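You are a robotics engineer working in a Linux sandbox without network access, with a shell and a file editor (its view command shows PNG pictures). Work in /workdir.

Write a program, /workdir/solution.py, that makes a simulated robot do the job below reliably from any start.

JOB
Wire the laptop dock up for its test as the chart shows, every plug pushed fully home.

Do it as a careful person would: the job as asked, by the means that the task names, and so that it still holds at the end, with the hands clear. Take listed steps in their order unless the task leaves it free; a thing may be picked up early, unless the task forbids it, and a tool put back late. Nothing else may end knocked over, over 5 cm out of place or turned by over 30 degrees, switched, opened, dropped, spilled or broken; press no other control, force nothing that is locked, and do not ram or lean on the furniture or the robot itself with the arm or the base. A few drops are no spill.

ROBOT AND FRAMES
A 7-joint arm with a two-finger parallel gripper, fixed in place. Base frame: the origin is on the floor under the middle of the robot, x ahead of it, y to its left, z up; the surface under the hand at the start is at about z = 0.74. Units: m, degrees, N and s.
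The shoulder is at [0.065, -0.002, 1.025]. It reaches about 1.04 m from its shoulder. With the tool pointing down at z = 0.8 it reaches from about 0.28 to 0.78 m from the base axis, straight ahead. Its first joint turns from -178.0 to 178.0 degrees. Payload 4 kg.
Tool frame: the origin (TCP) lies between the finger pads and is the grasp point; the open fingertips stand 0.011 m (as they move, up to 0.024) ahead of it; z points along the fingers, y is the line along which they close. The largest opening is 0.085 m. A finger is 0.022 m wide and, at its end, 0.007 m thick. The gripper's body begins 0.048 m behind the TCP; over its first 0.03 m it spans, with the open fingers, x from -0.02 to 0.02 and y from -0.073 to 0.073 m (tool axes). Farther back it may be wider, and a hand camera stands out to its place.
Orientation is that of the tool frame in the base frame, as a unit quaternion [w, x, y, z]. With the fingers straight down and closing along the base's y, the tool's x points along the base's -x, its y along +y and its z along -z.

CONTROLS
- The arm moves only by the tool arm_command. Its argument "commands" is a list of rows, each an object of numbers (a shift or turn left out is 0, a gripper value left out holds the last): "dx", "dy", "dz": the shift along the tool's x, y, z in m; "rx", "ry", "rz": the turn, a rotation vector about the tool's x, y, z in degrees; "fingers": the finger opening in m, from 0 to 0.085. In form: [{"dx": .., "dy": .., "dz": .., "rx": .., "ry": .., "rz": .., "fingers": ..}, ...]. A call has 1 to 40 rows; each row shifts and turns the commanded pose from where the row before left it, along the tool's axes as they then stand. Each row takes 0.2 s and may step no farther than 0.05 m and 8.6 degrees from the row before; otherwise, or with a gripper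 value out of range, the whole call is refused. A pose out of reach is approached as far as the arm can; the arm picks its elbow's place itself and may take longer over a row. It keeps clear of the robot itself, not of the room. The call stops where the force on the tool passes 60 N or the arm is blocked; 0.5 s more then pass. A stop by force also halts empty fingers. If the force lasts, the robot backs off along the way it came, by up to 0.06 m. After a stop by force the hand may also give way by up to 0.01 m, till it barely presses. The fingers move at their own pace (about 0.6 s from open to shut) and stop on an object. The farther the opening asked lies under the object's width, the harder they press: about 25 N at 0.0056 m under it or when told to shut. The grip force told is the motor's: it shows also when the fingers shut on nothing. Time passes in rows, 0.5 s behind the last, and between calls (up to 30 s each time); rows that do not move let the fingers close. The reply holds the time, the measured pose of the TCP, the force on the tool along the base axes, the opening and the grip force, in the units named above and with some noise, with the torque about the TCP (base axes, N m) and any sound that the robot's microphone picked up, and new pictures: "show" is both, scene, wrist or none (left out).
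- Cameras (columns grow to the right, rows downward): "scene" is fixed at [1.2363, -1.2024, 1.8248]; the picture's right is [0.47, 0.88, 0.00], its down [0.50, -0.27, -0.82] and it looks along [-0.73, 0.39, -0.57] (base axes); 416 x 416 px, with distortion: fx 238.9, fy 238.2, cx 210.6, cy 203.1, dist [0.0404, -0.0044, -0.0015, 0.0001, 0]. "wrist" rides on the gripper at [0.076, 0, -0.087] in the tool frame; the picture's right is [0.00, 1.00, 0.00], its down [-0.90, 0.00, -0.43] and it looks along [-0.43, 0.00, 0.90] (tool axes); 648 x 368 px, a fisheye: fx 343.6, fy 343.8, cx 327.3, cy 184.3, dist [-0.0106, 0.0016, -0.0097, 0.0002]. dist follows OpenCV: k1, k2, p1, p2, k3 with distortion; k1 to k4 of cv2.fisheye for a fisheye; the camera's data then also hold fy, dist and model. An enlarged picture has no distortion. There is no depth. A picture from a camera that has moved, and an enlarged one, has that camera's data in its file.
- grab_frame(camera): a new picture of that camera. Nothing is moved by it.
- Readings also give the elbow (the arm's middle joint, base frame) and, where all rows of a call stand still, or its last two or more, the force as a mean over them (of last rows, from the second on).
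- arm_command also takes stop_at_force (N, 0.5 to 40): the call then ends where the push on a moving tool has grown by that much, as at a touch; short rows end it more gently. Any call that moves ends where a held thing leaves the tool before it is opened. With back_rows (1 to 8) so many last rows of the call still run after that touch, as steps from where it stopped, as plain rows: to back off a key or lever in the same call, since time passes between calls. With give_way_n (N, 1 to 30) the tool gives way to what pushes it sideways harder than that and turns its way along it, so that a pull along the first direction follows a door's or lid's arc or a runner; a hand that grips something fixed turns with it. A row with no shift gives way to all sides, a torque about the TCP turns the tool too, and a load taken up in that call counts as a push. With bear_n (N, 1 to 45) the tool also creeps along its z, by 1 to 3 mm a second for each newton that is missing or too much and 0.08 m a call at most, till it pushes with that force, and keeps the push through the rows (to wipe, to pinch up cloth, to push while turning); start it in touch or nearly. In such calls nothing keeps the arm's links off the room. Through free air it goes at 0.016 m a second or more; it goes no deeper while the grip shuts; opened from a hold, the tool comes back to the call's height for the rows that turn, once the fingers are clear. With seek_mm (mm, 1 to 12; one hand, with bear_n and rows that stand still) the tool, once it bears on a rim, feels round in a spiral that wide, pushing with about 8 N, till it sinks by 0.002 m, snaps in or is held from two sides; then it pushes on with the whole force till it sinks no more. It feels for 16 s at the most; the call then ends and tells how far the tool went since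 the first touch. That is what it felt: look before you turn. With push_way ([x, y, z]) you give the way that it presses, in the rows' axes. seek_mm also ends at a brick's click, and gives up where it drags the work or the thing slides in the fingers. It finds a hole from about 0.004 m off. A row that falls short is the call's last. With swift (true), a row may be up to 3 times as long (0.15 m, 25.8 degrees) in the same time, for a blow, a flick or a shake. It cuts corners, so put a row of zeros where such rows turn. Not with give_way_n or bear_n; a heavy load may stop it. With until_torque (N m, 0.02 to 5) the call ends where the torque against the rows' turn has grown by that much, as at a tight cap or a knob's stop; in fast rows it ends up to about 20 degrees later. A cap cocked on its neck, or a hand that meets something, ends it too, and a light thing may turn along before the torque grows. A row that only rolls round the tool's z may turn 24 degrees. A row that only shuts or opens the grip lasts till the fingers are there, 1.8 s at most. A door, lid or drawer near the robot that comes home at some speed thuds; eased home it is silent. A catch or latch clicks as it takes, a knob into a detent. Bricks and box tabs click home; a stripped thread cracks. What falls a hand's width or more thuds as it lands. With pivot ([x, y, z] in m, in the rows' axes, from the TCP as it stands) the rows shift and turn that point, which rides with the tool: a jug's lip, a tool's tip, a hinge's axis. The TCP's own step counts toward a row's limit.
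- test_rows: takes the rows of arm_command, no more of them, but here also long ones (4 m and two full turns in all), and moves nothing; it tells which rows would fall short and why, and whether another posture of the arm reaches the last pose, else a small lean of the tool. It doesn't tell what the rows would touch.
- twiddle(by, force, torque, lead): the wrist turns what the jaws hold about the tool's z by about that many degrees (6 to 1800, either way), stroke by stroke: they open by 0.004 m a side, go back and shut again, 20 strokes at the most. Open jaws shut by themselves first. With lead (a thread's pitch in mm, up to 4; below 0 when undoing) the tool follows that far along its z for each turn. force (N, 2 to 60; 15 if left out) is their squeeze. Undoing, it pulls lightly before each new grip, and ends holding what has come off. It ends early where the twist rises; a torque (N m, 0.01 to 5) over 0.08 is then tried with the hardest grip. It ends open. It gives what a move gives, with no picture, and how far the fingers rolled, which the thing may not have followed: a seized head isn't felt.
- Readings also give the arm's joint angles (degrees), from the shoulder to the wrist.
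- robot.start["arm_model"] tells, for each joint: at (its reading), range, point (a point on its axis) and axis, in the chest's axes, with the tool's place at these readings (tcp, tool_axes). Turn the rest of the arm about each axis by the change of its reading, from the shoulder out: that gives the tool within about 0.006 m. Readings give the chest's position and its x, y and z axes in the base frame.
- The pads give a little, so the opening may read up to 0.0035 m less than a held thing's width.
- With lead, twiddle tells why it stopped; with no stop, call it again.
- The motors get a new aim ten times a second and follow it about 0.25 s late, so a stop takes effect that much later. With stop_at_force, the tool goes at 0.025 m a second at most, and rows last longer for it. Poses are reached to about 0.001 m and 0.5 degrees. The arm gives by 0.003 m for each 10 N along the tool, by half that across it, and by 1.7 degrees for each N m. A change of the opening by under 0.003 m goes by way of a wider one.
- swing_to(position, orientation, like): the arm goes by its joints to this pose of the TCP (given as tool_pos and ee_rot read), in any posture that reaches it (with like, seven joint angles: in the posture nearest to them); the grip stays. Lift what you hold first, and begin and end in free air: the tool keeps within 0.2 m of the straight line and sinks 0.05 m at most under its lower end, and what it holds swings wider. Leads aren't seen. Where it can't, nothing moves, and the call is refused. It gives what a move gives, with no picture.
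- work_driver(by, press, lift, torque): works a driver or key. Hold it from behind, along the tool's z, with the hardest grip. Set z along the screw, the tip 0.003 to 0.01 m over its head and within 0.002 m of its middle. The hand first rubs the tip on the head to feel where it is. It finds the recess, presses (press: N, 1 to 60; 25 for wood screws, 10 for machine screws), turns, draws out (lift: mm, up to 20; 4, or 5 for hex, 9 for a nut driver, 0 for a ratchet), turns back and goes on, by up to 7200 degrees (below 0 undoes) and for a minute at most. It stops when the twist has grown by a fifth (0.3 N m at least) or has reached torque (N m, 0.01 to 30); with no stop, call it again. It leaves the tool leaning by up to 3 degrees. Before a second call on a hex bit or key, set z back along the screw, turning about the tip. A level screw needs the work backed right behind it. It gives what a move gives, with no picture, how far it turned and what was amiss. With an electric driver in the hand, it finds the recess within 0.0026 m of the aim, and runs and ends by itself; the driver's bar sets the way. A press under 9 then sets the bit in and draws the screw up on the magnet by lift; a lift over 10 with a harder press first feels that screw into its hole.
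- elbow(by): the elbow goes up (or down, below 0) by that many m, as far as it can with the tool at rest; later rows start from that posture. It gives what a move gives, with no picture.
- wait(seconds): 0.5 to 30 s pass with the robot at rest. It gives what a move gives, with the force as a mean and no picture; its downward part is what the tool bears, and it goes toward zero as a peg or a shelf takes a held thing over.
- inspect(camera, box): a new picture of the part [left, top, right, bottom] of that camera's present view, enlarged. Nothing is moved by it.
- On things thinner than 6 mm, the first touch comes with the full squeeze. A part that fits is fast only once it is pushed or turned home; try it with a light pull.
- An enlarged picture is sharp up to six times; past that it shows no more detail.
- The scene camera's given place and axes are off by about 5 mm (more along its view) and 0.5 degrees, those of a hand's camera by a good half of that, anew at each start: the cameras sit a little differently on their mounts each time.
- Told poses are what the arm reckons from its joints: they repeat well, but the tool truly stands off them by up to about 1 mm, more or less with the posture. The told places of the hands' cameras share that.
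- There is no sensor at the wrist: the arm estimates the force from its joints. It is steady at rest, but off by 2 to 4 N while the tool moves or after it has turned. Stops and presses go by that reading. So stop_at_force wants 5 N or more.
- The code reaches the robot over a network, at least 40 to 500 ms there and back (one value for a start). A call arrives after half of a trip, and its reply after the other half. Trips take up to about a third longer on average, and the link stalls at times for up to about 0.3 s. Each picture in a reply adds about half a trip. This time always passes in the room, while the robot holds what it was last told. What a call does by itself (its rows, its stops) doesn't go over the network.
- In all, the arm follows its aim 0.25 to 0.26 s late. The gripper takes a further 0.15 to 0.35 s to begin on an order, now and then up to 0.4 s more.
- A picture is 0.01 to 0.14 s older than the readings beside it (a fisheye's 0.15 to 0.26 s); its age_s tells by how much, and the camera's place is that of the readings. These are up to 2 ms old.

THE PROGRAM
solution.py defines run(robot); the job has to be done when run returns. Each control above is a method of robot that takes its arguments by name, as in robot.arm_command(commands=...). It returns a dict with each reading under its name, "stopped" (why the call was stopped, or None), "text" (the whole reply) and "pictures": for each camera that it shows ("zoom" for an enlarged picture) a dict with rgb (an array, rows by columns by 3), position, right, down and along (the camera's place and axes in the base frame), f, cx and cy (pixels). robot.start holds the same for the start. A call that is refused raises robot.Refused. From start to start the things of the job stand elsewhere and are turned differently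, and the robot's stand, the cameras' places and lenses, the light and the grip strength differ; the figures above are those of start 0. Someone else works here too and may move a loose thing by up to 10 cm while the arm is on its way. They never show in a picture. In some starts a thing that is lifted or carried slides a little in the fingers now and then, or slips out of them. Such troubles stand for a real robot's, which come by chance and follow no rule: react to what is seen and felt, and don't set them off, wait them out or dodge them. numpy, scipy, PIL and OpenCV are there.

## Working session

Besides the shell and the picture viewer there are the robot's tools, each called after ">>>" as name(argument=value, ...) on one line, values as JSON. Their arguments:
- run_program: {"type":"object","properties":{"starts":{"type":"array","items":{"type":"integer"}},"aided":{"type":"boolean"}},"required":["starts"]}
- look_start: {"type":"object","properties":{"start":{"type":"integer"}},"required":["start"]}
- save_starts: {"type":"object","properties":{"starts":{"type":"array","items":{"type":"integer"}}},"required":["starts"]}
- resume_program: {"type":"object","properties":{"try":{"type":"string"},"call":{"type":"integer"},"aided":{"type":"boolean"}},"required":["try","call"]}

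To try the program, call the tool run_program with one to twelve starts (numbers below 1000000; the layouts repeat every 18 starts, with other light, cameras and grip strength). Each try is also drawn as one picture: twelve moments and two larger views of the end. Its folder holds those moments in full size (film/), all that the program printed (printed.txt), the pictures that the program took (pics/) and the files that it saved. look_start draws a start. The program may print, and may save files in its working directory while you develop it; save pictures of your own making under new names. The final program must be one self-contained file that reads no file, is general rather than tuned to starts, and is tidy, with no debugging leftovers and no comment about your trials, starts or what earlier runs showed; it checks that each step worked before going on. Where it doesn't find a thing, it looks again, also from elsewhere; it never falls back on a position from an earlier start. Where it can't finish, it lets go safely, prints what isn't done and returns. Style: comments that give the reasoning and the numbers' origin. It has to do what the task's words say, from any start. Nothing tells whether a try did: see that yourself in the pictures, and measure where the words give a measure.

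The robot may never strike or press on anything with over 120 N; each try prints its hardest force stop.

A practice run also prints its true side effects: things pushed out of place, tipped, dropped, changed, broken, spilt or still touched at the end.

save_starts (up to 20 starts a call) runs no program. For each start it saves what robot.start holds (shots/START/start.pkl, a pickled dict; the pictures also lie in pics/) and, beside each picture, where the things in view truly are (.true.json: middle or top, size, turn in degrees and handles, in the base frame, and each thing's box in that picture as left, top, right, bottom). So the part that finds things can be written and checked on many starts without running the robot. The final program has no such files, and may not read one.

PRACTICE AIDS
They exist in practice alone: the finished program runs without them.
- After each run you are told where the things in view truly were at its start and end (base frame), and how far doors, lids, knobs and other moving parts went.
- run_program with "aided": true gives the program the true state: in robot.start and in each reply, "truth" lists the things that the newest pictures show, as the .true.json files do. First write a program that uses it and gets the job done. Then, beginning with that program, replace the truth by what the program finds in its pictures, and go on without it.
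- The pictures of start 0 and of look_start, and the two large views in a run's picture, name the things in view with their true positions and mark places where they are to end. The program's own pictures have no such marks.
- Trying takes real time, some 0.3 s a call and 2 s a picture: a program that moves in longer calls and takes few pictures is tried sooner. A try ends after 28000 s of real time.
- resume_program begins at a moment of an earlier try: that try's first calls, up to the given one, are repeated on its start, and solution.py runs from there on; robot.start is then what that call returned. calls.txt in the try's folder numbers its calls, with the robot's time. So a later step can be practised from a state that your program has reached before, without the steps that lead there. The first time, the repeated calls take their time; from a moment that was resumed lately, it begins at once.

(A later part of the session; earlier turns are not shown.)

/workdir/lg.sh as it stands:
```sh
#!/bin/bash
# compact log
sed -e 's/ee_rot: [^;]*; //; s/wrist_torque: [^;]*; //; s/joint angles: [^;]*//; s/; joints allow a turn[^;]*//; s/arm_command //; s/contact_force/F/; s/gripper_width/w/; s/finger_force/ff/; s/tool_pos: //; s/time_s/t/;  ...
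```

```bash
cd /workdir && cat plan1.py; cat runs/011_start21/printed.txt | head -60; echo; cat runs/011_start28/printed.txt | head -60; grep -lE "leant|robot's body|out of reach" runs/011*/log.txt
```

```text
N,S2,DD,KD,DV,MV,DP,SP="dock NET","switch 2","dock DATA","disk DATA","dock VIDEO","monitor VIDEO","dock POWER","supply 19 V"
ALL=[N,S2,DD,KD,DV,MV,DP,SP]
PLAN={
 23:{s:[("front",)] for s in ALL},
 36:{s:[("lift",)] for s in ALL},
 22:{"order":[N,S2,DD,KD,DV,MV]},
 29:{"order":[DV,MV,DP,SP]},
 15:{N:[("miss",0,0.003)],S2:[("miss",0,-0.005)],DD:[("miss",0.004,0)],KD:[("miss",0,0.004)],DV:[("miss",0,-0.003)],MV:[("miss",0,0.008)],DP:[("miss",0.003,0)],SP:[("miss",0,0.006)]},
 16:{N:[("grip",-0.008,0,0)],S2:[("grip",0.007,0,0)],DD:[("grip",0,0.002,20)],KD:[("grip",0,0.002,-20)],DV:[("grip",-0.014,0.002,0)],MV:[("grip",0.010,0.003,-10)],DP:[("grip",-0.012,0.003,15)],SP:[("grip",0.006,0.004,-25)]},
 21:{N:[("pull",0.003)],DD:[("pull",0.002)],MV:[("pull",0.003)],DP:[("pull",0.005)],SP:[("pull",0.002)]},
 25:{N:[("throw",0,-0.04,0,60)],DD:[("throw",0,-0.03,0,-60)],DV:[("throw",0,0,0,65)],DP:[("throw",0,-0.08,0,65)],SP:[("throw",0,-0.04,0,-65)],MV:[("throw",0,-0.05,0,-65)]},
 28:{DV:[("throw",-0.03,-0.03,-90,0)],MV:[("throw",0.03,0,-100,0)],DP:[("throw",0.03,0,80,0)],SP:[("throw",-0.03,0,110,0)]},
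 30:{N:[("moved",0.03,0)],DD:[("moved",0,-0.08)],DV:[("moved",-0.09,0)],DP:[("moved",0.02,0.03)],S2:[("front",),("front",)],KD:[("front",),("lift",)]},
 32:{DP:[("front",),("front",)],DV:[("front",),("front",)],"order":[N,S2,DD,KD]},
 35:{N:[("throw",-0.03,-0.05,-50,0)],DD:[("throw",0.06,0,40,0)],DP:[("throw",0.09,-0.03,0,0)],DV:[("throw",-0.09,0.05,0,0)]},
}
[fault] dock NET ('pull', 0.003)
[fault] monitor VIDEO ('pull', 0.003)
[fault] dock DATA ('pull', 0.002)
[fault] supply 19 V ('pull', 0.002)
[fault] dock POWER ('pull', 0.005)
dock POWER: the plug is not where it seemed to be.
dock POWER: the plug is not where it seemed to be.
dock POWER: a finger met something beside the plug.
dock POWER: the hand cannot get at the plug.
dock POWER: the hand cannot get at the plug.
dock POWER: the hand cannot get at the plug.
dock POWER: the hand cannot get at the plug.
dock POWER: the hand cannot get at the plug.
dock POWER: the hand cannot get at the plug.
dock POWER: the hand cannot get at the plug.
dock POWER: the hand cannot get at the plug.
dock POWER: the hand cannot get at the plug.
dock POWER: the hand cannot get at the plug.
dock POWER: the hand cannot get at the plug.
dock POWER: the hand cannot get at the plug.
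dock POWER: the hand cannot get at the plug.
dock POWER: the hand cannot get at the plug.
dock POWER: the hand cannot get at the plug.
dock POWER: the hand cannot get at the plug.
dock POWER: the hand cannot get at the plug.
dock POWER: the hand cannot get at the plug.
dock POWER: the hand cannot get at the plug.
dock POWER: the hand cannot get at the plug.
dock POWER: the hand cannot get at the plug.
Not done: dock POWER

dock VIDEO: the arm fell short (stopped in row 7: the held thing left the tool; the commanded pose is now the measured one).
[fault] monitor VIDEO ('throw', 0.03, 0, -100, 0)
monitor VIDEO: the plug has slipped out of the fingers.
[fault] dock POWER ('throw', 0.03, 0, 80, 0)
dock POWER: the plug has slipped out of the fingers.
supply 19 V: the fingers did not shut on the plug alone.
[fault] dock VIDEO ('throw', -0.03, -0.03, -90, 0)
dock VIDEO: the plug has slipped out of the fingers.
dock POWER: the fingers did not shut on the plug alone.
supply 19 V: the fingers did not shut on the plug alone.
dock POWER: the fingers did not shut on the plug alone.
supply 19 V: the fingers did not shut on the plug alone.
dock POWER: the fingers did not shut on the plug alone.
supply 19 V: the fingers did not shut on the plug alone.
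[fault] supply 19 V ('throw', -0.03, 0, 110, 0)
supply 19 V: the plug has slipped out of the fingers.
supply 19 V: a finger met something beside the plug.
supply 19 V: the hand cannot get at the plug.
supply 19 V: the hand cannot get at the plug.
supply 19 V: a finger met something beside the plug.
supply 19 V: the hand cannot get at the plug.
supply 19 V: the hand cannot get at the plug.
supply 19 V: a finger met something beside the plug.
supply 19 V: the hand cannot get at the plug.
supply 19 V: the hand cannot get at the plug.
supply 19 V: a finger met something beside the plug.
supply 19 V: the hand cannot get at the plug.
supply 19 V: the hand cannot get at the plug.
supply 19 V: a finger met something beside the plug.
Not done: supply 19 V
```

```bash
cd /workdir && cat mkfaults.py; cat pv.py; cat dev.py | head -80
```

```text
# python3 mkfaults.py plan.py  -> faults.py (development only)
import sys,glob,pickle
exec(open(sys.argv[1]).read())
K={tuple(pickle.load(open(sorted(glob.glob(f'runs/*_start{k}/c000.pkl'))[-1],'rb'))['tool_pos']):v for k,v in PLAN.items()}
open('faults.py','w').write('\n\n_PLANS = '+repr(K)+'''
_plan = {}
def _fault(socket, *names):
    L = _plan.get(socket.name, [])
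    if L and L[0][0] in names:
        f = L.pop(0); dbg("FAULT", socket.name, f); print("[fault]", socket.name, f); return f
def _slip(arm):
    arm.fingers(arm.opening + 0.008); arm.fingers(0.0)
_init, _pick, _sight, _take, _home, _choose = Job.__init__, Job.pick, Job.sight, Job.take, Job.is_home, Job.choose
def _i(self, arm, *a):
    _init(self, arm, *a); _plan.update(_PLANS.get(tuple(arm.robot.start["tool_pos"]), {}))
def _p(self, rough, socket):
    self._socket = socket; arm = self.arm
    f = _fault(socket, "moved")
    if f:
        self.loose.remove(rough); rough = Plug(rough.kind, rough.pose.shifted(self.row.R @ [f[1], f[2], 0])); self.loose.append(rough)
    _pick(self, rough, socket)
    f = _fault(socket, "lift", "throw")
    if f and f[0] == "throw":   # dx, dy, yaw, roll
        plug = arm.aim * self.held.pose
        for k in (1, 0.8, 0.6, 0.4, 0):
            new = rolled(Pose(plug.p + self.row.R @ [f[1], f[2], 0], turn([0, 0, k * f[3]]) @ plug.R), k * f[4]) * self.held.pose.inverse()
            if arm.can_follow([new], 3) and self.bench.clearance(new, 0.03) > 0.003: break
        dbg("throw share", k); back = arm.aim
        arm.move(new, step=0.012); arm.fingers(arm.opening + 0.02); arm.move(backed(arm.aim, 0.04)); arm.move(back, fingers=0.0, rest=3)
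    elif f: _slip(arm)
def _s(self, socket):
    if _fault(socket, "front"): _slip(self.arm)
    t = _sight(self, socket); f = _fault(socket, "miss")
    return t.shifted(t.R @ [f[1], 0, f[2]]) if f else t
def _t(self, kind, grip, *way):
    f = way and _fault(self._socket, "grip")   # along, up, pitch
    if f:
        plug = grip.tool * grip.hold; tool = self.bench.off_the_mat(nudged(kind, plug, [0, f[1], f[2]], [f[3], 0, 0]) * grip.hold.inverse(), grip.width)
        grip = grip._replace(tool=tool); way = [backed(tool, 0.07)]
    _take(self, kind, grip, *way)
def _h(self, socket):
    f = self.pushed.get(socket) is not None and _fault(socket, "pull")
    if f:
        t = mouth(self.row, socket); _take(self, socket.kind, self.hover(Plug(socket.kind, t), socket, self.obstacles()))
        pops = self.arm.heard.count("pop")
        for k in range(14):
            self.arm.press(self.arm.aim.shifted(-0.001 * t.R[:, 1]))
            if self.arm.heard.count("pop") > pops: break
        self.arm.press(self.entering(t, socket.kind.tip - f[1]), step=0.002); self.arm.press(self.arm.pose)
        self.let_go()
    return _home(self, socket)
def _c(self):
    L = _plan.get("order")
    if not L: return _choose(self)
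    name = L.pop(0); s = next(s for s in SOCKETS if s.name == name)
    return min((p for p in self.loose if p.kind is s.kind), key=lambda p: p.pose.gap(mouth(self.row, s))[0]), s
Job.__init__, Job.pick, Job.sight, Job.take, Job.is_home, Job.choose = _i, _p, _s, _t, _h, _c
''')
from dev import *
r=Run(glob.glob('runs/'+sys.argv[1])[0]); cols=int(sys.argv[2]); ims=[]; W=1500//cols
for n in map(int,sys.argv[3:]):
    n=max(p for p in r.pics if p<=n)
    im=up(bgr(r.view(n))); im=cv2.resize(im,(W,W*im.shape[0]//im.shape[1]),interpolation=cv2.INTER_AREA); cv2.putText(im,str(n),(3,14),0,0.5,(0,255,255),1); ims.append(im)
cv2.imwrite('v/a.png',vw.grid(ims,cols))
import glob,re,pickle,sys,vw
for _f in sorted(glob.glob('/workdir/src/[1-9]_*.py')): exec(compile(open(_f).read(),_f,'exec'))
np.set_printoptions(precision=4,suppress=True,linewidth=200)
QUIET=[False]
def dbg(*a):
    if not QUIET[0]: print(*[round(float(x),4) if isinstance(x,(float,np.floating)) else x for x in a])
class Run:
    def __init__(s,d):
        s.d=d; s.log=open(d+'/log.txt').read().split('\n')
        s.start=pickle.load(open(d+'/c000.pkl','rb'))
        s.mount=tool_pose(s.start).inverse()*camera_pose(s.start['pictures']['wrist'])
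        l=[x for x in s.log if ' ROW ' in x][-1]; s.ncal=int(re.match(r'# \[(\d+)',l)[1])
        v=np.array(re.findall(r'-?\d+\.?\d*',l.split('ROW')[1]),float)
        s.row=upright(v[:3],v[3]); s.err=Pose(v[4:7],turn(v[7:10])); s.white=v[10:13]
        s.pics=[int(f[-7:-4]) for f in sorted(glob.glob(d+'/c[0-9][0-9][0-9].pkl'))][1:]
        s.open={}; w=0.085
        for l in s.log:
            m=re.match(r'(\d+) ',l)
            if m:
                g=re.search(r'gripper_width: ([-\d.]+)',l)
                if g: w=float(g[1])
                s.open[int(m[1])]=w
    def raw(s,n): return pickle.load(open(f'{s.d}/c{n:03d}.pkl','rb'))
    def view(s,n):
        return View(list(s.raw(n)['pictures'].values())[0],s.err,s.white,s.open[n],s.mount)
def bgr(v): return np.uint8(np.clip(v.rgb,0,255))[:,:,::-1].copy()
def up(im): return np.ascontiguousarray(im[::-1,::-1])
def draw(im,v,kind,pose,col=(0,255,0)):
    P,N,L=outline(kind,pose.into(v.pose.p))
    for uv in v.pixels(pose.out(P)): cv2.circle(im,tuple(np.int32(np.round(uv*16))),16,col,-1,cv2.LINE_AA,4)
    return im
def euler(pose):
    f,r=pose.R[:,1],pose.R[:,0]
    return np.array([heading_of(f),np.degrees(np.arcsin(f[2])),np.degrees(np.arctan2(-r[2],pose.R[2,2]))]).round(2)
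def whole_middle(kind,pose): return pose.out([0,(kind.tip-kind.body-0.009)/2,0])
KN={k.colour:k for k in KINDS}
def events(r,key):
    return [(int(re.match(r'# \[(\d+)',l)[1]),l.split('] ',1)[1]) for l in r.log if re.match(r'# \[\d+\] '+key,l)]
def nums(s): return np.array(re.findall(r'-?\d+\.?\d*',s),float)
def true_pose(r,n,kind,near):
    T=[t for t in r.raw(n)['truth'] if t['name'].startswith(kind.colour) and 'plug' in t['name']]
    if not T: return None
    t=min(T,key=lambda t:np.linalg.norm(t['centre']-near))
    p=upright(t['centre'],t['yaw']+90); return p*Pose([0,-(kind.tip-kind.body-0.009)/2,0],np.eye(3))
def draw2(im,v,kind,pose):
    P,N,L=outline(kind,pose.into(v.pose.p)); o=edge_offsets(v,kind.colour,pose.out(P),N@pose.R.T,0.0006)
    tol=0.00025+0.7*v.pixel_size(pose.p)
    for uv,e in zip(v.pixels(pose.out(P)),o): cv2.circle(im,tuple(np.int32(np.round(uv*16))),28,(255,0,255) if np.isnan(e) else (0,255,0) if abs(e)<tol else (255,255,0),-1,cv2.LINE_AA,4)
    return im
```

```bash
cd /workdir && ./lg.sh runs/011_start21 200 | grep -n "FAULT dock POWER" ; ./lg.sh runs/011_start21 190 | awk '/FAULT dock POWER/{f=1} f' | head -110
```

```text
434:# [316] FAULT dock POWER ('pull', 0.005)
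# [316] FAULT dock POWER ('pull', 0.005)
317 rows=2 {} :: t: 629.2; [0.4901, 0.2951, 0.8734]; F: [0.0, 0.8, -1.1]; w: 0.0199; ff: 0.0; 
# [317] grip [0.5005 0.3056 0.8044] 0.0 0.02 [-0.0161  0.      0.026 ] 12.0
318 rows=16 {'stop_at_force': 10} :: t: 633.2; [0.5006, 0.306, 0.8036]; F: [0.4, 1.4, 0.7]; w: 0.0199; ff: 0.0; 
319 rows=3 {} :: t: 634.9; [0.5006, 0.3058, 0.8036]; F: [0.1, 0.6, 0.6]; mean force: [0.26, 0.81, 0.52]; w: 0.0111; ff: 36.7; 
320 rows=1 {} :: t: 635.9; [0.5005, 0.3057, 0.8036]; F: [2.1, 2.4, 0.9]; w: 0.0111; ff: 36.8; 
321 rows=1 {} :: t: 636.9; [0.5005, 0.3057, 0.8035]; F: [4.0, 2.9, 0.9]; w: 0.0111; ff: 36.9; 
322 rows=1 {} :: t: 637.9; [0.5004, 0.3056, 0.8035]; F: [5.6, 4.2, 1.2]; w: 0.0111; ff: 37.1; 
323 rows=1 {} :: t: 638.8; [0.5002, 0.3054, 0.8036]; F: [6.5, 5.4, 1.1]; w: 0.0111; ff: 36.8; 
324 rows=1 {} :: t: 639.8; [0.4991, 0.3042, 0.8036]; F: [7.1, 5.6, -0.1]; w: 0.0107; ff: 37.1; 
325 rows=1 {} :: t: 640.7; [0.4989, 0.3039, 0.8036]; F: [7.6, 5.6, -0.1]; w: 0.0107; ff: 36.5; 
326 rows=1 {} :: t: 641.7; [0.4979, 0.3032, 0.8037]; F: [8.0, 5.2, -0.7]; w: 0.0107; ff: 36.9; 
327 rows=1 {} :: t: 642.6; [0.4945, 0.2994, 0.8039]; F: [1.3, 0.3, 2.5]; w: 0.0107; ff: 36.9; ; heard: pop
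328 rows=2 {} :: t: 643.8; [0.4958, 0.3007, 0.8041]; F: [-2.9, -2.0, 1.6]; w: 0.0107; ff: 37.1; 
329 rows=1 {} :: t: 644.8; [0.4958, 0.3007, 0.804]; F: [-0.2, -0.6, 0.6]; w: 0.0107; ff: 37.3; 
330 rows=3 {} :: t: 646.5; [0.4958, 0.3007, 0.8041]; F: [0.1, 0.6, 0.9]; mean force: [0.24, 0.34, 0.68]; w: 0.0199; ff: 0.0; 
331 rows=5 {} :: t: 648.4; [0.4881, 0.2937, 0.853]; F: [1.3, -0.4, -1.4]; w: 0.0199; ff: 0.0; 
332 rows=8 {} :: t: 650.8; [0.5166, 0.3218, 0.9076]; F: [-0.2, 1.5, 1.0]; w: 0.0853; ff: 0.1; 
333 inspect rows=0 {'camera': 'wrist', 'box': [265, 65, 389, 189]} :: 4.95 times
# [333] seat dock POWER [ -0.8795 -10.1091   0.0117] 0.4537 1.0
334 rows=11 {} :: t: 654.4; [0.5512, 0.1626, 0.9512]; F: [0.6, 1.3, 0.2]; mean force: [0.39, 0.79, 0.38]; w: 0.0848; ff: 0.1; 
335 grab_frame rows=0 {'camera': 'wrist'} :: taken
# [335] loose [('red', 1.61, [0.008, 0.004], 6)]
336 rows=2 {} :: t: 656.3; [0.5273, 0.1394, 1.0008]; F: [0.8, 1.2, -0.7]; w: 0.0848; ff: 0.1; 
337 swing_to rows=0 {} :: t: 660.3; [0.4707, 0.1956, 1.0004]; F: [1.9, -0.2, 2.2]; w: 0.0853; ff: 0.1; 
338 swing_to rows=0 {} :: t: 664.7; [0.4147, 0.2523, 1.0007]; F: [1.9, -0.6, 2.6]; w: 0.0853; ff: 0.1; 
339 swing_to rows=0 {} :: t: 669.1; [0.3581, 0.309, 1.0007]; F: [1.0, 1.4, 1.0]; w: 0.0853; ff: 0.0; 
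340 swing_to rows=0 {} :: t: 673.4; [0.3016, 0.365, 1.0006]; F: [-1.8, 1.6, -3.1]; w: 0.0853; ff: 0.2; 
341 rows=4 {} :: t: 675.0; [0.3256, 0.3892, 0.9514]; F: [-0.7, 1.5, -1.8]; mean force: [-0.73, 1.5, -2.74]; w: 0.0853; ff: 0.1; 
342 grab_frame rows=0 {'camera': 'wrist'} :: taken
# [342] loose [('red', 2.2, [0.044, 0.004], -11)]
# [342] options [('dock POWER', 8.0)]
343 rows=2 {} :: t: 676.8; [0.3024, 0.3646, 1.0007]; F: [-1.0, 1.2, -3.0]; w: 0.0848; ff: 0.1; 
344 swing_to rows=0 {} :: t: 680.2; [0.4351, 0.2315, 1.0006]; F: [-1.1, 2.4, -2.7]; w: 0.0853; ff: 0.1; 
345 rows=8 {} :: t: 682.6; [0.4725, 0.2687, 0.8306]; F: [-1.1, 1.7, -3.0]; w: 0.0199; ff: 0.1; 
346 inspect rows=0 {'camera': 'wrist', 'box': [244, 99, 410, 265]} :: 3.74 times
# [346] close red [0.4723 0.2714 0.7459] [ 0.0281 -0.0494  0.0055] [-128.0314    2.7569  123.0515] 0.4124 0.45
347 rows=12 {} :: t: 687.5; [0.6141, 0.2126, 0.901]; F: [-1.1, 1.0, -2.2]; mean force: [-0.9, 1.33, -2.2]; w: 0.0853; ff: 0.2; 
348 inspect rows=0 {'camera': 'wrist', 'box': [425, 52, 535, 162]} :: 4.20 times
# [348] close red [0.5006 0.3341 0.7465] [ 0.0062 -0.0167  0.0059] [-1.174 11.446 12.267] 0.4037 0.7353
349 rows=16 {} :: t: 693.8; [0.4612, 0.4063, 0.8972]; F: [-0.8, 1.1, -3.3]; w: 0.0853; ff: 0.0; 
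350 inspect rows=0 {'camera': 'wrist', 'box': [114, 43, 228, 157]} :: 3.94 times
# [350] close red [0.5262 0.3056 0.7469] [ 0.0374 -0.0186  0.0061] [ -1.6335 -19.1103 -13.2391] 0.3333 0.7059
# [350] TROUBLE dock POWER the plug is not where it seemed to be
351 rows=3 {} :: t: 696.9; [0.4612, 0.4061, 0.8973]; F: [-0.6, 1.4, -3.1]; mean force: [-0.58, 1.25, -3.04]; w: 0.0853; ff: 0.0; 
352 rows=5 {} :: t: 699.0; [0.4609, 0.4066, 0.9476]; F: [-1.1, 1.9, -2.7]; w: 0.0853; ff: 0.1; 
353 rows=11 {} :: t: 702.0; [0.5173, 0.3218, 0.9078]; F: [-1.5, 1.9, -1.1]; w: 0.0853; ff: 0.1; 
354 inspect rows=0 {'camera': 'wrist', 'box': [266, 64, 390, 188]} :: 4.94 times
# [354] seat dock POWER [ -0.1596 -10.0372   0.0221] 0.4352 1.0
355 rows=11 {} :: t: 705.6; [0.5513, 0.1618, 0.9515]; F: [-0.7, 2.2, -4.3]; mean force: [-0.98, 1.93, -3.7]; w: 0.0853; ff: 0.0; 
356 grab_frame rows=0 {'camera': 'wrist'} :: taken
# [356] loose [('red', 1.71, [0.007, 0.003], 8)]
# [356] options [('dock POWER', 9.8)]
357 rows=12 {} :: t: 710.1; [0.4625, 0.2758, 0.8307]; F: [-2.0, 3.1, -2.5]; w: 0.0199; ff: 0.0; 
358 inspect rows=0 {'camera': 'wrist', 'box': [243, 99, 409, 265]} :: 3.74 times
# [358] close red [0.47   0.2713 0.7456] [ 0.0256 -0.051   0.005 ] [ 119.824     0.4049 -134.0634] 0.4082 0.45
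359 rows=11 {} :: t: 714.7; [0.6001, 0.2548, 0.8984]; F: [-1.3, 1.2, -2.6]; w: 0.0853; ff: 0.0; 
360 inspect rows=0 {'camera': 'wrist', 'box': [427, 52, 541, 166]} :: 4.00 times
# [360] close red [0.5047 0.331  0.7529] [ 0.0091 -0.0153  0.007 ] [19.6236  4.0386  4.9336] 0.2685 0.6471
361 rows=15 {} :: t: 720.6; [0.4247, 0.4155, 0.9001]; F: [-1.4, 1.0, -3.2]; w: 0.0853; ff: 0.1; 
362 inspect rows=0 {'camera': 'wrist', 'box': [123, 95, 233, 205]} :: 4.51 times
# [362] close red [0.5285 0.3045 0.7467] [ 0.0398 -0.0177  0.006 ] [ -0.956  -11.1627 -13.4142] 0.3761 0.5882
# [362] TROUBLE dock POWER the plug is not where it seemed to be
363 rows=3 {} :: t: 723.7; [0.4246, 0.4154, 0.9003]; F: [-0.9, 1.1, -3.6]; mean force: [-0.83, 1.21, -3.67]; w: 0.0853; ff: 0.2; 
364 rows=5 {} :: t: 725.5; [0.4292, 0.4204, 0.9497]; F: [-1.6, 1.0, -3.7]; w: 0.0853; ff: 0.0; 
365 rows=12 {} :: t: 728.7; [0.5175, 0.3224, 0.9079]; F: [-0.4, 1.7, -4.1]; w: 0.0853; ff: 0.1; 
366 inspect rows=0 {'camera': 'wrist', 'box': [265, 63, 389, 187]} :: 4.94 times
# [366] seat dock POWER [-0.2316 -9.8665  0.025 ] 0.4537 1.0
367 rows=11 {} :: t: 732.2; [0.5508, 0.1618, 0.9511]; F: [-0.8, 2.1, -3.9]; mean force: [-0.56, 2.14, -3.26]; w: 0.0853; ff: 0.1; 
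368 grab_frame rows=0 {'camera': 'wrist'} :: taken
# [368] loose [('red', 1.01, [0.009, 0.001], 6)]
369 rows=16 {} :: t: 736.7; [0.3256, 0.3889, 0.9515]; F: [-1.3, 0.9, -2.6]; mean force: [-1.04, 1.35, -2.66]; w: 0.0853; ff: 0.0; 
370 grab_frame rows=0 {'camera': 'wrist'} :: taken
# [370] loose [('red', 2.05, [0.043, 0.003], -11)]
# [370] options [('dock POWER', 11.0)]
371 rows=13 {} :: t: 741.6; [0.4713, 0.2669, 0.8341]; F: [-1.4, 3.3, -2.3]; w: 0.0204; ff: 0.0; 
372 inspect rows=0 {'camera': 'wrist', 'box': [245, 98, 409, 262]} :: 3.79 times
# [372] close red [0.4618 0.2718 0.746 ] [ 0.0205 -0.0565  0.0054] [-129.13      4.1065  121.8504] 0.4124 0.45
373 rows=12 {} :: t: 746.4; [0.6155, 0.2134, 0.8987]; F: [-0.4, 1.6, -2.7]; mean force: [0.02, 1.91, -2.29]; w: 0.0848; ff: 0.1; 
374 inspect rows=0 {'camera': 'wrist', 'box': [427, 49, 539, 161]} :: 4.06 times
# [374] close red [0.5039 0.3313 0.7535] [ 0.0074 -0.0158  0.0078] [18.5859  8.2257  2.1967] 0.4766 0.8235
375 rows=16 {} :: t: 752.5; [0.4582, 0.4057, 0.8993]; F: [-0.7, 2.0, -3.1]; w: 0.0848; ff: 0.0; 
376 inspect rows=0 {'camera': 'wrist', 'box': [114, 45, 228, 159]} :: 3.96 times
# [376] close red [0.5266 0.3056 0.747 ] [ 0.0376 -0.0183  0.0063] [ -1.6601 -19.7698 -13.497 ] 0.3426 0.7353
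377 rows=12 {} :: t: 758.0; [0.4438, 0.2675, 0.824]; F: [-1.1, 4.0, -2.5]; w: 0.0181; ff: 0.1; 
# [377] leads [-80. -78. -76. -74. -72. -70. -68. -66. -64. -62. -60. -58. -56. -54. -52. -50. -48. -46. -44. -40. -38. -36. -28. -26. -24. -22. -20. -18. -16. -14. -12. -10.  -8.] 0.0 -0.04
# [377] grip [0.4742 0.2986 0.769 ] 6.3891 0.0174 [-0.0258 -0.      0.0372] 38.6792
378 rows=17 {'stop_at_force': 10} :: t: 762.0; [0.4708, 0.2961, 0.7734]; F: [-1.5, -1.2, 0.2]; w: 0.0176; ff: 0.0; ; stopped in row 16: the force on the tool changed by as much as was asked;
379 rows=3 {} :: t: 763.7; [0.4706, 0.2959, 0.7736]; F: [-1.2, -1.4, -0.2]; mean force: [-1.24, -1.3, -0.1]; w: 0.0296; ff: 0.1; 
# [379] TROUBLE dock POWER a finger met something beside the plug
380 rows=3 {} :: t: 765.3; [0.4716, 0.2958, 0.7738]; F: [0.9, -2.5, -0.6]; mean force: [0.27, -1.91, -0.5]; w: 0.0384; ff: 0.0; 
381 rows=5 {} :: t: 767.0; [0.4491, 0.2735, 0.8128]; F: [0.5, -0.7, -1.0]; w: 0.0384; ff: 0.2; 
382 rows=13 {} :: t: 770.6; [0.5176, 0.3213, 0.9074]; F: [1.2, -2.5, -0.1]; w: 0.0853; ff: 0.1; 
383 inspect rows=0 {'camera': 'wrist', 'box': [266, 63, 392, 189]} :: 4.86 times
# [383] seat dock POWER [0.741  3.2715 0.0049] 0.0 0.2647
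384 rows=11 {} :: t: 774.2; [0.5515, 0.1616, 0.9515]; F: [-0.4, -3.8, 0.1]; mean force: [0.09, -3.74, 0.27]; w: 0.0853; ff: 0.0; 
385 grab_frame rows=0 {'camera': 'wrist'} :: taken
# [385] loose [('red', 1.89, [0.012, 0.001], 30)]
# [385] options [('dock POWER', 34.3)]
# [385] TROUBLE dock POWER the hand cannot get at the plug
386 rows=3 {} :: t: 776.2; [0.5514, 0.1617, 0.9515]; F: [-0.1, -3.7, 0.0]; mean force: [-0.07, -3.79, 0.13]; w: 0.0853; ff: 0.1; 
387 rows=5 {} :: t: 778.0; [0.5568, 0.1669, 1.001]; F: [0.8, -2.9, -1.3]; w: 0.0853; ff: 0.0; 
388 rows=2 {} :: t: 779.3; [0.5279, 0.1384, 1.0012]; F: [1.5, -2.2, -0.9]; w: 0.0853; ff: 0.0; 
389 swing_to rows=0 {} :: t: 781.4; [0.4303, 0.2358, 1.0008]; F: [0.6, -3.3, 0.0]; w: 0.0853; ff: 0.0; 
390 rows=8 {} :: t: 783.8; [0.5174, 0.3211, 0.907]; F: [0.3, -1.3, 1.0]; w: 0.0853; ff: 0.1; 
391 inspect rows=0 {'camera': 'wrist', 'box': [266, 64, 392, 190]} :: 4.86 times
# [391] seat dock POWER [0.8989 3.2846 0.0051] 0.0093 0.2059
392 rows=12 {} :: t: 787.6; [0.5561, 0.1557, 0.9513]; F: [1.4, -3.2, 1.1]; mean force: [1.2, -3.58, 1.43]; w: 0.0853; ff: 0.1; 
393 grab_frame rows=0 {'camera': 'wrist'} :: taken
# [393] loose [('red', 2.1, [0.013, 0.0], 29)]
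```

```bash
cd /workdir && python3 pv.py 011_start21 3 333 346 348 350 383 391
```

```text
(no output)
```

View /workdir/v/a.png

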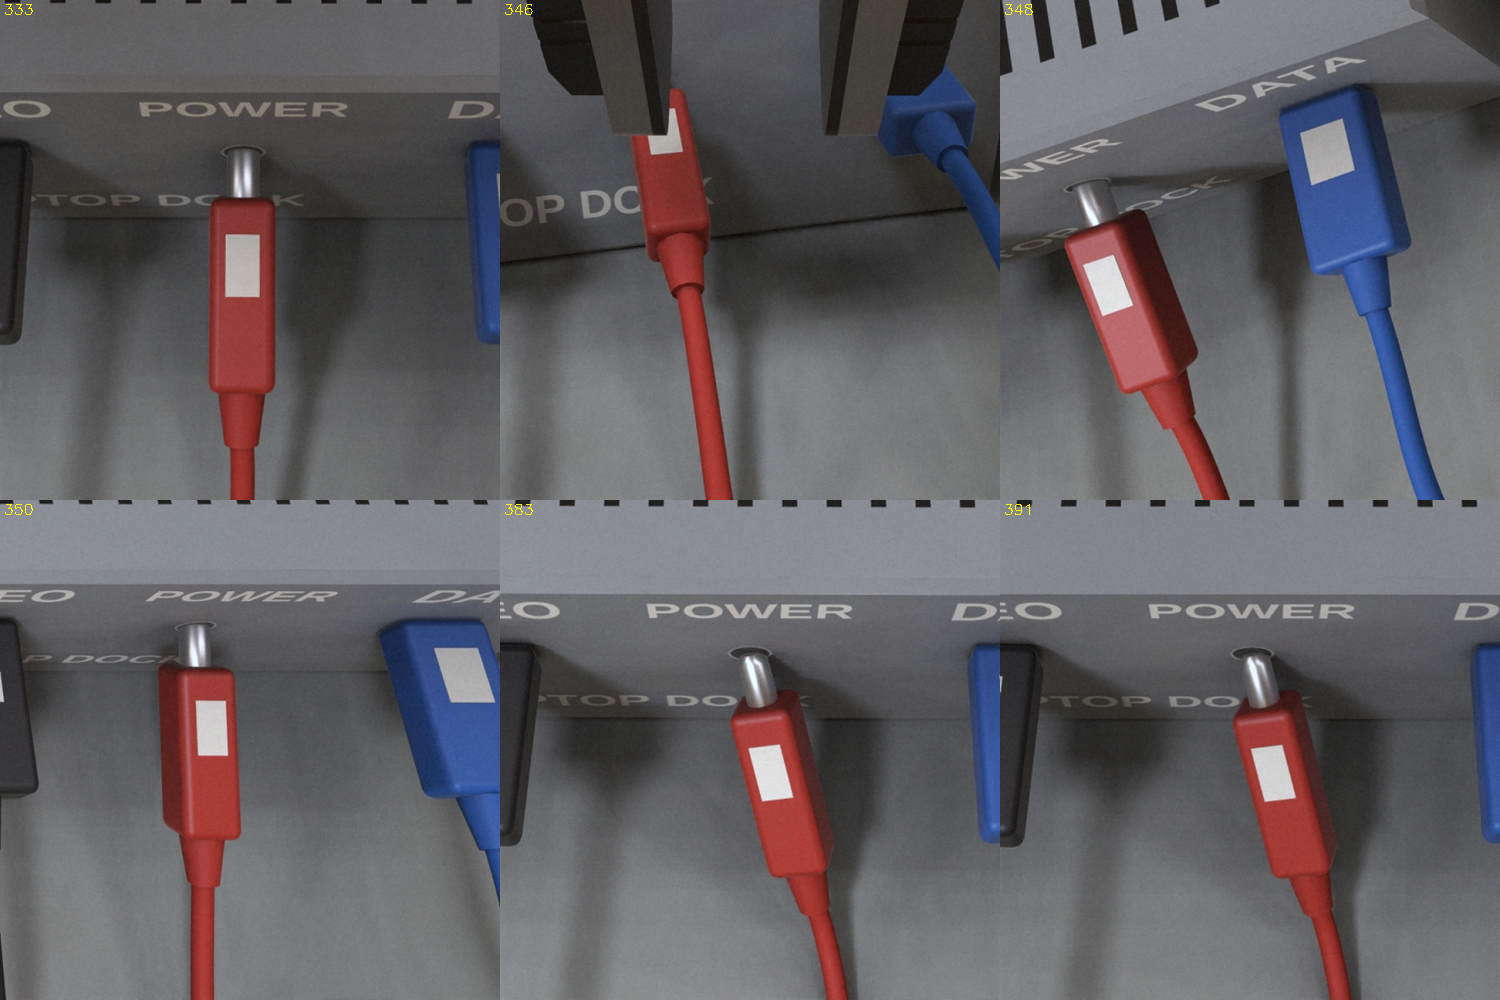

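```bash
cd /workdir && ./lg.sh runs/011_start28 200 | grep -B7 -E "TROUBLE.*(shut on|finger met|cannot get)" | grep -E "^#|ff: [1-9]|stopped" | cut -c1-200 | head -90
```

```text
# [169] close red [0.6296 0.1276 0.7454] [ 0.2908 -0.1206  0.0052] [  3.0702 -36.5287   6.0082] 0.9813 1.0
# [170] leads [] 0.0 0.0 True
# [170] grip [0.6152 0.1093 0.7692] 0.0 0.0244 [-0.0161 -0.      0.026 ] 13.0105
172 rows=3 {} :: t: 341.5; [0.6153, 0.1089, 0.7689]; F: [2.6, 0.5, 0.7]; mean force: [2.5, 0.58, 0.56]; w: 0.0153; ff: 27.5; 
# [173] TROUBLE supply 19 V the fingers did not shut on the plug alone
# [229] close red [0.4308 0.2638 0.7442] [ 0.053  -0.1656  0.0041] [-0.4384 32.4978  3.1276] 0.9907 1.0
# [230] leads [] 0.0 0.0 True
# [230] grip [0.4148 0.2462 0.7691] 0.0 0.0242 [-0.0161  0.      0.026 ] 12.4482
232 rows=3 {} :: t: 469.1; [0.4148, 0.2465, 0.7692]; F: [-0.9, -0.1, 0.7]; mean force: [-0.74, -0.25, 0.44]; w: 0.0153; ff: 28.4; 
# [233] TROUBLE dock POWER the fingers did not shut on the plug alone
# [246] close red [0.6296 0.1276 0.7452] [ 0.2907 -0.1206  0.005 ] [  2.9811 -36.1424   5.8015] 0.9813 1.0
# [247] leads [] 0.0 0.0 True
# [247] grip [0.615  0.1092 0.7692] 0.0 0.0244 [-0.0161 -0.      0.026 ] 13.0131
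249 rows=3 {} :: t: 509.0; [0.6148, 0.109, 0.7695]; F: [-0.6, -0.2, 0.8]; mean force: [-0.53, -0.15, 0.84]; w: 0.0153; ff: 27.7; 
# [250] TROUBLE supply 19 V the fingers did not shut on the plug alone
# [282] close red [0.43   0.2635 0.744 ] [ 0.0528 -0.1664  0.0039] [-0.3552 31.7118  3.542 ] 0.9907 1.0
# [283] leads [] 0.0 0.0 True
# [283] grip [0.4164 0.2483 0.7716] -0.5 0.0241 [-0.0165 -0.      0.0257] 4.618
285 rows=3 {} :: t: 581.0; [0.4163, 0.2494, 0.778]; F: [-1.3, -1.2, 11.3]; mean force: [-0.91, -1.12, 8.2]; w: 0.0; ff: 18.6; 
# [286] TROUBLE dock POWER the fingers did not shut on the plug alone
# [299] close red [0.6293 0.1266 0.7451] [ 0.291  -0.1216  0.0049] [  2.511  -35.795    4.8794] 0.9907 1.0
# [300] leads [] 0.0 0.0 True
# [300] grip [0.6165 0.1111 0.7717] -0.5 0.0244 [-0.0165  0.      0.0257] 4.8731
302 rows=3 {} :: t: 621.5; [0.6187, 0.11, 0.777]; F: [0.2, 0.3, 0.2]; mean force: [0.12, 0.34, 5.27]; w: 0.0; ff: 22.7; ; stopped in row 3: the held thing left the tool; the commanded pose is now the 
# [303] TROUBLE supply 19 V the fingers did not shut on the plug alone
# [316] close red [0.4301 0.2648 0.744 ] [ 0.0522 -0.1654  0.0039] [-0.5123 32.0451  4.5743] 1.0 1.0
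# [317] leads [] 0.0 0.0 True
# [317] grip [0.4141 0.2467 0.7691] 0.0 0.0242 [-0.0161  0.      0.026 ] 12.7601
319 rows=3 {} :: t: 660.9; [0.4144, 0.2469, 0.7689]; F: [0.9, 1.0, -0.4]; mean force: [0.82, 0.97, -0.56]; w: 0.0153; ff: 28.2; 
# [320] TROUBLE dock POWER the fingers did not shut on the plug alone
# [333] close red [0.6333 0.1254 0.7452] [ 0.2946 -0.1196  0.005 ] [  2.8537 -37.0731   4.9589] 0.9906 1.0
# [334] leads [] 0.0 0.0 True
# [334] grip [0.6184 0.1071 0.7693] 0.0 0.0244 [-0.0161  0.      0.026 ] 13.1064
336 rows=3 {} :: t: 699.5; [0.6183, 0.1071, 0.7697]; F: [0.4, 1.2, 0.0]; mean force: [0.05, 0.57, -0.5]; w: 0.0153; ff: 27.9; 
# [337] TROUBLE supply 19 V the fingers did not shut on the plug alone
# [382] close red [0.6479 0.2081 0.7451] [ 0.2588 -0.0427  0.0052] [-6.8883 11.4187 60.7   ] 0.9907 1.0
# [383] leads [38. 40.] 0.0 0.0 False
# [383] grip [0.6531 0.19   0.7708] 19.5 0.0222 [-0.0165  0.      0.0257] 3.8635
384 rows=17 {'stop_at_force': 10} :: t: 794.4; [0.6534, 0.1878, 0.7984]; F: [-0.5, -0.4, -1.1]; w: 0.0219; ff: 0.1; ; stopped in row 12: the force on the tool changed by as much as was asked; the comm
# [385] TROUBLE supply 19 V a finger met something beside the plug
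# [389] seat supply 19 V [-0.0334 -2.4903 -0.0039] 0.0 0.1471
# [391] loose [('red', 2.42, [0.247, -0.035], 61)]
# [391] options [('supply 19 V', 29.0)]
# [391] TROUBLE supply 19 V the hand cannot get at the plug
# [395] seat supply 19 V [-0.3533 -1.881  -0.0017] 0.0 0.1471
# [397] loose [('red', 2.83, [0.248, -0.035], 58)]
# [397] options [('supply 19 V', 30.5)]
# [397] TROUBLE supply 19 V the hand cannot get at the plug
# [405] close red [0.6479 0.2083 0.7449] [ 0.2586 -0.0426  0.005 ] [-6.7791 11.3274 60.6832] 1.0 1.0
# [406] leads [38. 40.] 0.0 0.0 False
# [406] grip [0.6531 0.19   0.7707] 19.5 0.0221 [-0.0165  0.      0.0257] 3.9062
407 rows=17 {'stop_at_force': 10} :: t: 836.5; [0.6545, 0.1875, 0.7985]; F: [-0.4, -2.4, -0.2]; w: 0.0219; ff: 0.1; ; stopped in row 12: the force on the tool changed by as much as was asked; the comm
# [408] TROUBLE supply 19 V a finger met something beside the plug
# [412] seat supply 19 V [-0.1348 -2.3196 -0.0033] 0.0 0.1471
# [414] loose [('red', 2.98, [0.248, -0.034], 58)]
# [414] options [('supply 19 V', 33.5)]
# [414] TROUBLE supply 19 V the hand cannot get at the plug
# [418] seat supply 19 V [ 0.2783 -2.5703 -0.0058] 0.0 0.1471
# [420] loose [('red', 2.95, [0.247, -0.035], 61)]
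# [420] options [('supply 19 V', 35.0)]
# [420] TROUBLE supply 19 V the hand cannot get at the plug
# [428] close red [0.6476 0.2082 0.7449] [ 0.2585 -0.0428  0.005 ] [-6.8039 11.2502 60.6991] 1.0 1.0
# [429] leads [38. 40.] 0.0 0.0 False
# [429] grip [0.6528 0.19   0.7708] 19.5 0.0221 [-0.0165  0.      0.0257] 3.8505
430 rows=17 {'stop_at_force': 10} :: t: 878.8; [0.6529, 0.1881, 0.7978]; F: [-2.4, -0.1, -0.4]; w: 0.0219; ff: 0.1; ; stopped in row 12: the force on the tool changed by as much as was asked; the comm
# [431] TROUBLE supply 19 V a finger met something beside the plug
# [435] seat supply 19 V [ 0.0098 -6.2818  0.0022] 0.0 0.1765
# [437] loose [('red', 2.97, [0.248, -0.034], 59)]
# [437] options [('supply 19 V', 38.0)]
# [437] TROUBLE supply 19 V the hand cannot get at the plug
# [441] seat supply 19 V [ 0.0979 -2.4524 -0.0047] 0.0 0.1471
# [443] loose [('red', 2.96, [0.248, -0.035], 60)]
# [443] options [('supply 19 V', 39.5)]
# [443] TROUBLE supply 19 V the hand cannot get at the plug
# [451] close red [0.6478 0.208  0.7446] [ 0.2588 -0.043   0.0048] [-6.836  11.182  60.6898] 1.0 1.0
# [452] leads [38. 40.] 0.0 0.0 False
# [452] grip [0.653  0.1896 0.7708] 19.5 0.0221 [-0.0165  0.      0.0257] 3.7904
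453 rows=17 {'stop_at_force': 10} :: t: 920.8; [0.6532, 0.1873, 0.798]; F: [-2.5, -1.6, 0.8]; w: 0.0225; ff: 0.1; ; stopped in row 12: the force on the tool changed by as much as was asked; the comman
# [454] TROUBLE supply 19 V a finger met something beside the plug
# [458] seat supply 19 V [-0.1966 -2.0716 -0.0028] 0.0 0.1471
# [460] loose [('red', 2.98, [0.248, -0.034], 59)]
# [460] options [('supply 19 V', 42.5)]
# [460] TROUBLE supply 19 V the hand cannot get at the plug
# [464] seat supply 19 V [ 0.1039 -2.7279 -0.005 ] 0.0 0.1765
# [466] loose [('red', 2.88, [0.247, -0.036], 60)]
# [466] options [('supply 19 V', 44.0)]
# [466] TROUBLE supply 19 V the hand cannot get at the plug
# [474] close red [0.6476 0.2081 0.745 ] [ 0.2585 -0.0429  0.0051] [-6.9305 11.3299 60.6688] 1.0 1.0
# [475] leads [38. 40.] 0.0 0.0 False
# [475] grip [0.6528 0.19   0.7708] 19.5 0.0221 [-0.0165  0.      0.0257] 3.7828
```

```bash
cd /workdir && cat > t19.py <<'E'
import glob,re,numpy as np
from scipy.spatial.transform import Rotation
W=dict(yellow=15,black=20,red=11,blue=16)
def nums(s): return np.array(re.findall(r'-?\d+\.?\d*',s),float)
rows=[]
for d in sorted(glob.glob('runs/0[01][0-9]_*')):
    if d[5:8]<'008': continue
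    close=None;grip=False;last=None
    for l in open(d+'/log.txt'):
        if '] close ' in l:
            c=l.split('close ')[1].split()[0]; v=nums(l.split('close ')[1]); R=Rotation.from_rotvec(v[6:9],degrees=True).as_matrix()
            close=(c,np.degrees(np.arctan2(-R[2,0],R[2,2])),np.degrees(np.arcsin(R[2,1])),np.degrees(np.arctan2(-R[0,1],R[1,1])),v[4])
        elif '] grip ' in l and close: grip=True
        elif grip and 'finger_force' in l:
            ff=float(re.search(r'finger_force: ([-\d.]+)',l)[1]); w=float(re.search(r'gripper_width: ([-\d.]+)',l)[1])
            if ff>10:
                last=[d[5:],l.split()[0],*close,w*1000-W[close[0]],'']; rows.append(last); grip=False; close=None
        elif '] hold ' in l and last and not last[-1]: last[-1]=' '.join('%.1f'%x for x in nums(l.split('hold ')[1]))
        elif 'TROUBLE' in l: grip=False
print(len(rows))
for r in sorted(rows,key=lambda r:-abs(r[3])):
    if abs(r[3])>12: print(r[0],r[1],r[2],'roll %.0f pitch %.0f yaw %.0f y %.3f dw %.1f'%tuple(r[3:8]),r[8])
print()
for r in sorted(rows,key=lambda r:-abs(r[5]))[:25]: print(r[0],r[1],r[2],'roll %.0f pitch %.0f yaw %.0f y %.3f dw %.1f'%tuple(r[3:8]))
E
python3 t19.py
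```

```text
356
011_start28 336 red roll -37 pitch 1 yaw 6 y -0.120 dw 4.3 
011_start28 172 red roll -37 pitch 1 yaw 7 y -0.121 dw 4.3 
011_start28 249 red roll -36 pitch 1 yaw 6 y -0.121 dw 4.3 
011_start28 302 red roll -36 pitch 1 yaw 5 y -0.122 dw -11.0 
011_start28 232 red roll 32 pitch 0 yaw 3 y -0.166 dw 4.3 
011_start28 319 red roll 32 pitch 1 yaw 4 y -0.165 dw 4.3 
011_start28 348 red roll 32 pitch 1 yaw 4 y -0.165 dw 0.1 0.0 -0.5 -0.2 -1.7 0.0 -0.1 1.0 1.0
011_start28 285 red roll 32 pitch 1 yaw 3 y -0.166 dw -11.0 
010_start21 28 yellow roll 22 pitch 0 yaw 2 y -0.070 dw 0.1 -0.5 -1.4 -1.6 -1.1 0.1 -0.2 0.9 1.0
010_start35 60 yellow roll -22 pitch 0 yaw -4 y -0.054 dw 0.1 0.3 -1.3 -1.6 -1.7 0.1 -0.2 0.8 1.0
009_start3 40 yellow roll 22 pitch 0 yaw 2 y -0.070 dw 0.0 -0.1 -1.5 -0.8 -2.4 -0.1 0.1 1.0 1.0
011_start21 46 yellow roll 22 pitch 0 yaw 2 y -0.070 dw 0.1 -0.5 -1.4 -1.8 -1.3 0.1 -0.3 0.9 1.0
008_start17 224 yellow roll -18 pitch 0 yaw -3 y -0.056 dw 0.2 -0.3 -3.5 -0.3 -0.4 0.0 -0.1 0.2 0.5
009_start5 56 yellow roll -15 pitch -0 yaw 2 y -0.050 dw 0.4 0.3 -1.6 -1.5 -3.1 -0.1 0.2 1.0 1.0
011_start23 124 yellow roll -14 pitch 0 yaw 3 y -0.049 dw 0.2 
011_start23 180 yellow roll -14 pitch -0 yaw -1 y -0.024 dw 0.2 -0.1 -1.3 -0.6 -0.8 -0.2 0.2 0.9 1.0
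011_start30 239 yellow roll -14 pitch -0 yaw 11 y -0.033 dw 0.6 -0.6 -1.9 1.1 -1.4 -0.2 0.4 0.6 1.0
011_start30 143 yellow roll -14 pitch -0 yaw 10 y -0.032 dw 0.2 
011_start30 309 blue roll 12 pitch 0 yaw -15 y -0.046 dw -16.0 

011_start28 211 black roll 1 pitch 1 yaw -76 y -0.095 dw 0.1
011_start35 91 yellow roll 0 pitch 0 yaw -59 y -0.134 dw 0.1
009_start5 98 blue roll -0 pitch 0 yaw -58 y -0.109 dw 0.0
011_start30 76 yellow roll -0 pitch -0 yaw 56 y -0.096 dw 0.2
010_start30 54 yellow roll 0 pitch -0 yaw 56 y -0.097 dw 0.2
011_start23 262 blue roll 0 pitch 0 yaw -56 y -0.110 dw 0.0
009_start12 59 yellow roll -0 pitch -0 yaw 56 y -0.097 dw -0.2
011_start25 75 yellow roll -0 pitch -0 yaw 54 y -0.094 dw 0.3
011_start28 266 black roll 0 pitch 0 yaw -53 y -0.155 dw 0.1
011_start15 68 yellow roll -0 pitch -0 yaw 51 y -0.083 dw -0.2
010_start15 54 yellow roll -0 pitch -0 yaw 51 y -0.084 dw -0.2
009_start2 60 yellow roll 0 pitch -0 yaw 50 y -0.080 dw -0.2
011_start28 50 yellow roll -0 pitch -0 yaw 50 y -0.087 dw 0.3
011_start25 231 blue roll 0 pitch -0 yaw -49 y -0.104 dw 0.0
010_start28 57 yellow roll -0 pitch -0 yaw 49 y -0.086 dw 0.3
009_start10 62 yellow roll -0 pitch -0 yaw 48 y -0.081 dw 0.1
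011_start35 232 blue roll 0 pitch 0 yaw -48 y -0.099 dw -0.1
011_start28 191 black roll 0 pitch -0 yaw -43 y -0.133 dw 0.1
011_start36 421 black roll 0 pitch -3 yaw -43 y -0.137 dw 0.4
011_start36 126 yellow roll -0 pitch -0 yaw 43 y -0.067 dw -0.3
011_start29 153 yellow roll 0 pitch 0 yaw 43 y -0.084 dw -0.2
010_start16 96 yellow roll -1 pitch -0 yaw 42 y -0.078 dw 0.1
011_start16 102 yellow roll -0 pitch -0 yaw 42 y -0.079 dw -0.2
008_start18 72 yellow roll -1 pitch -0 yaw 42 y -0.068 dw -0.2
009_start8 66 yellow roll -0 pitch 0 yaw 42 y -0.057 dw 0.1
```

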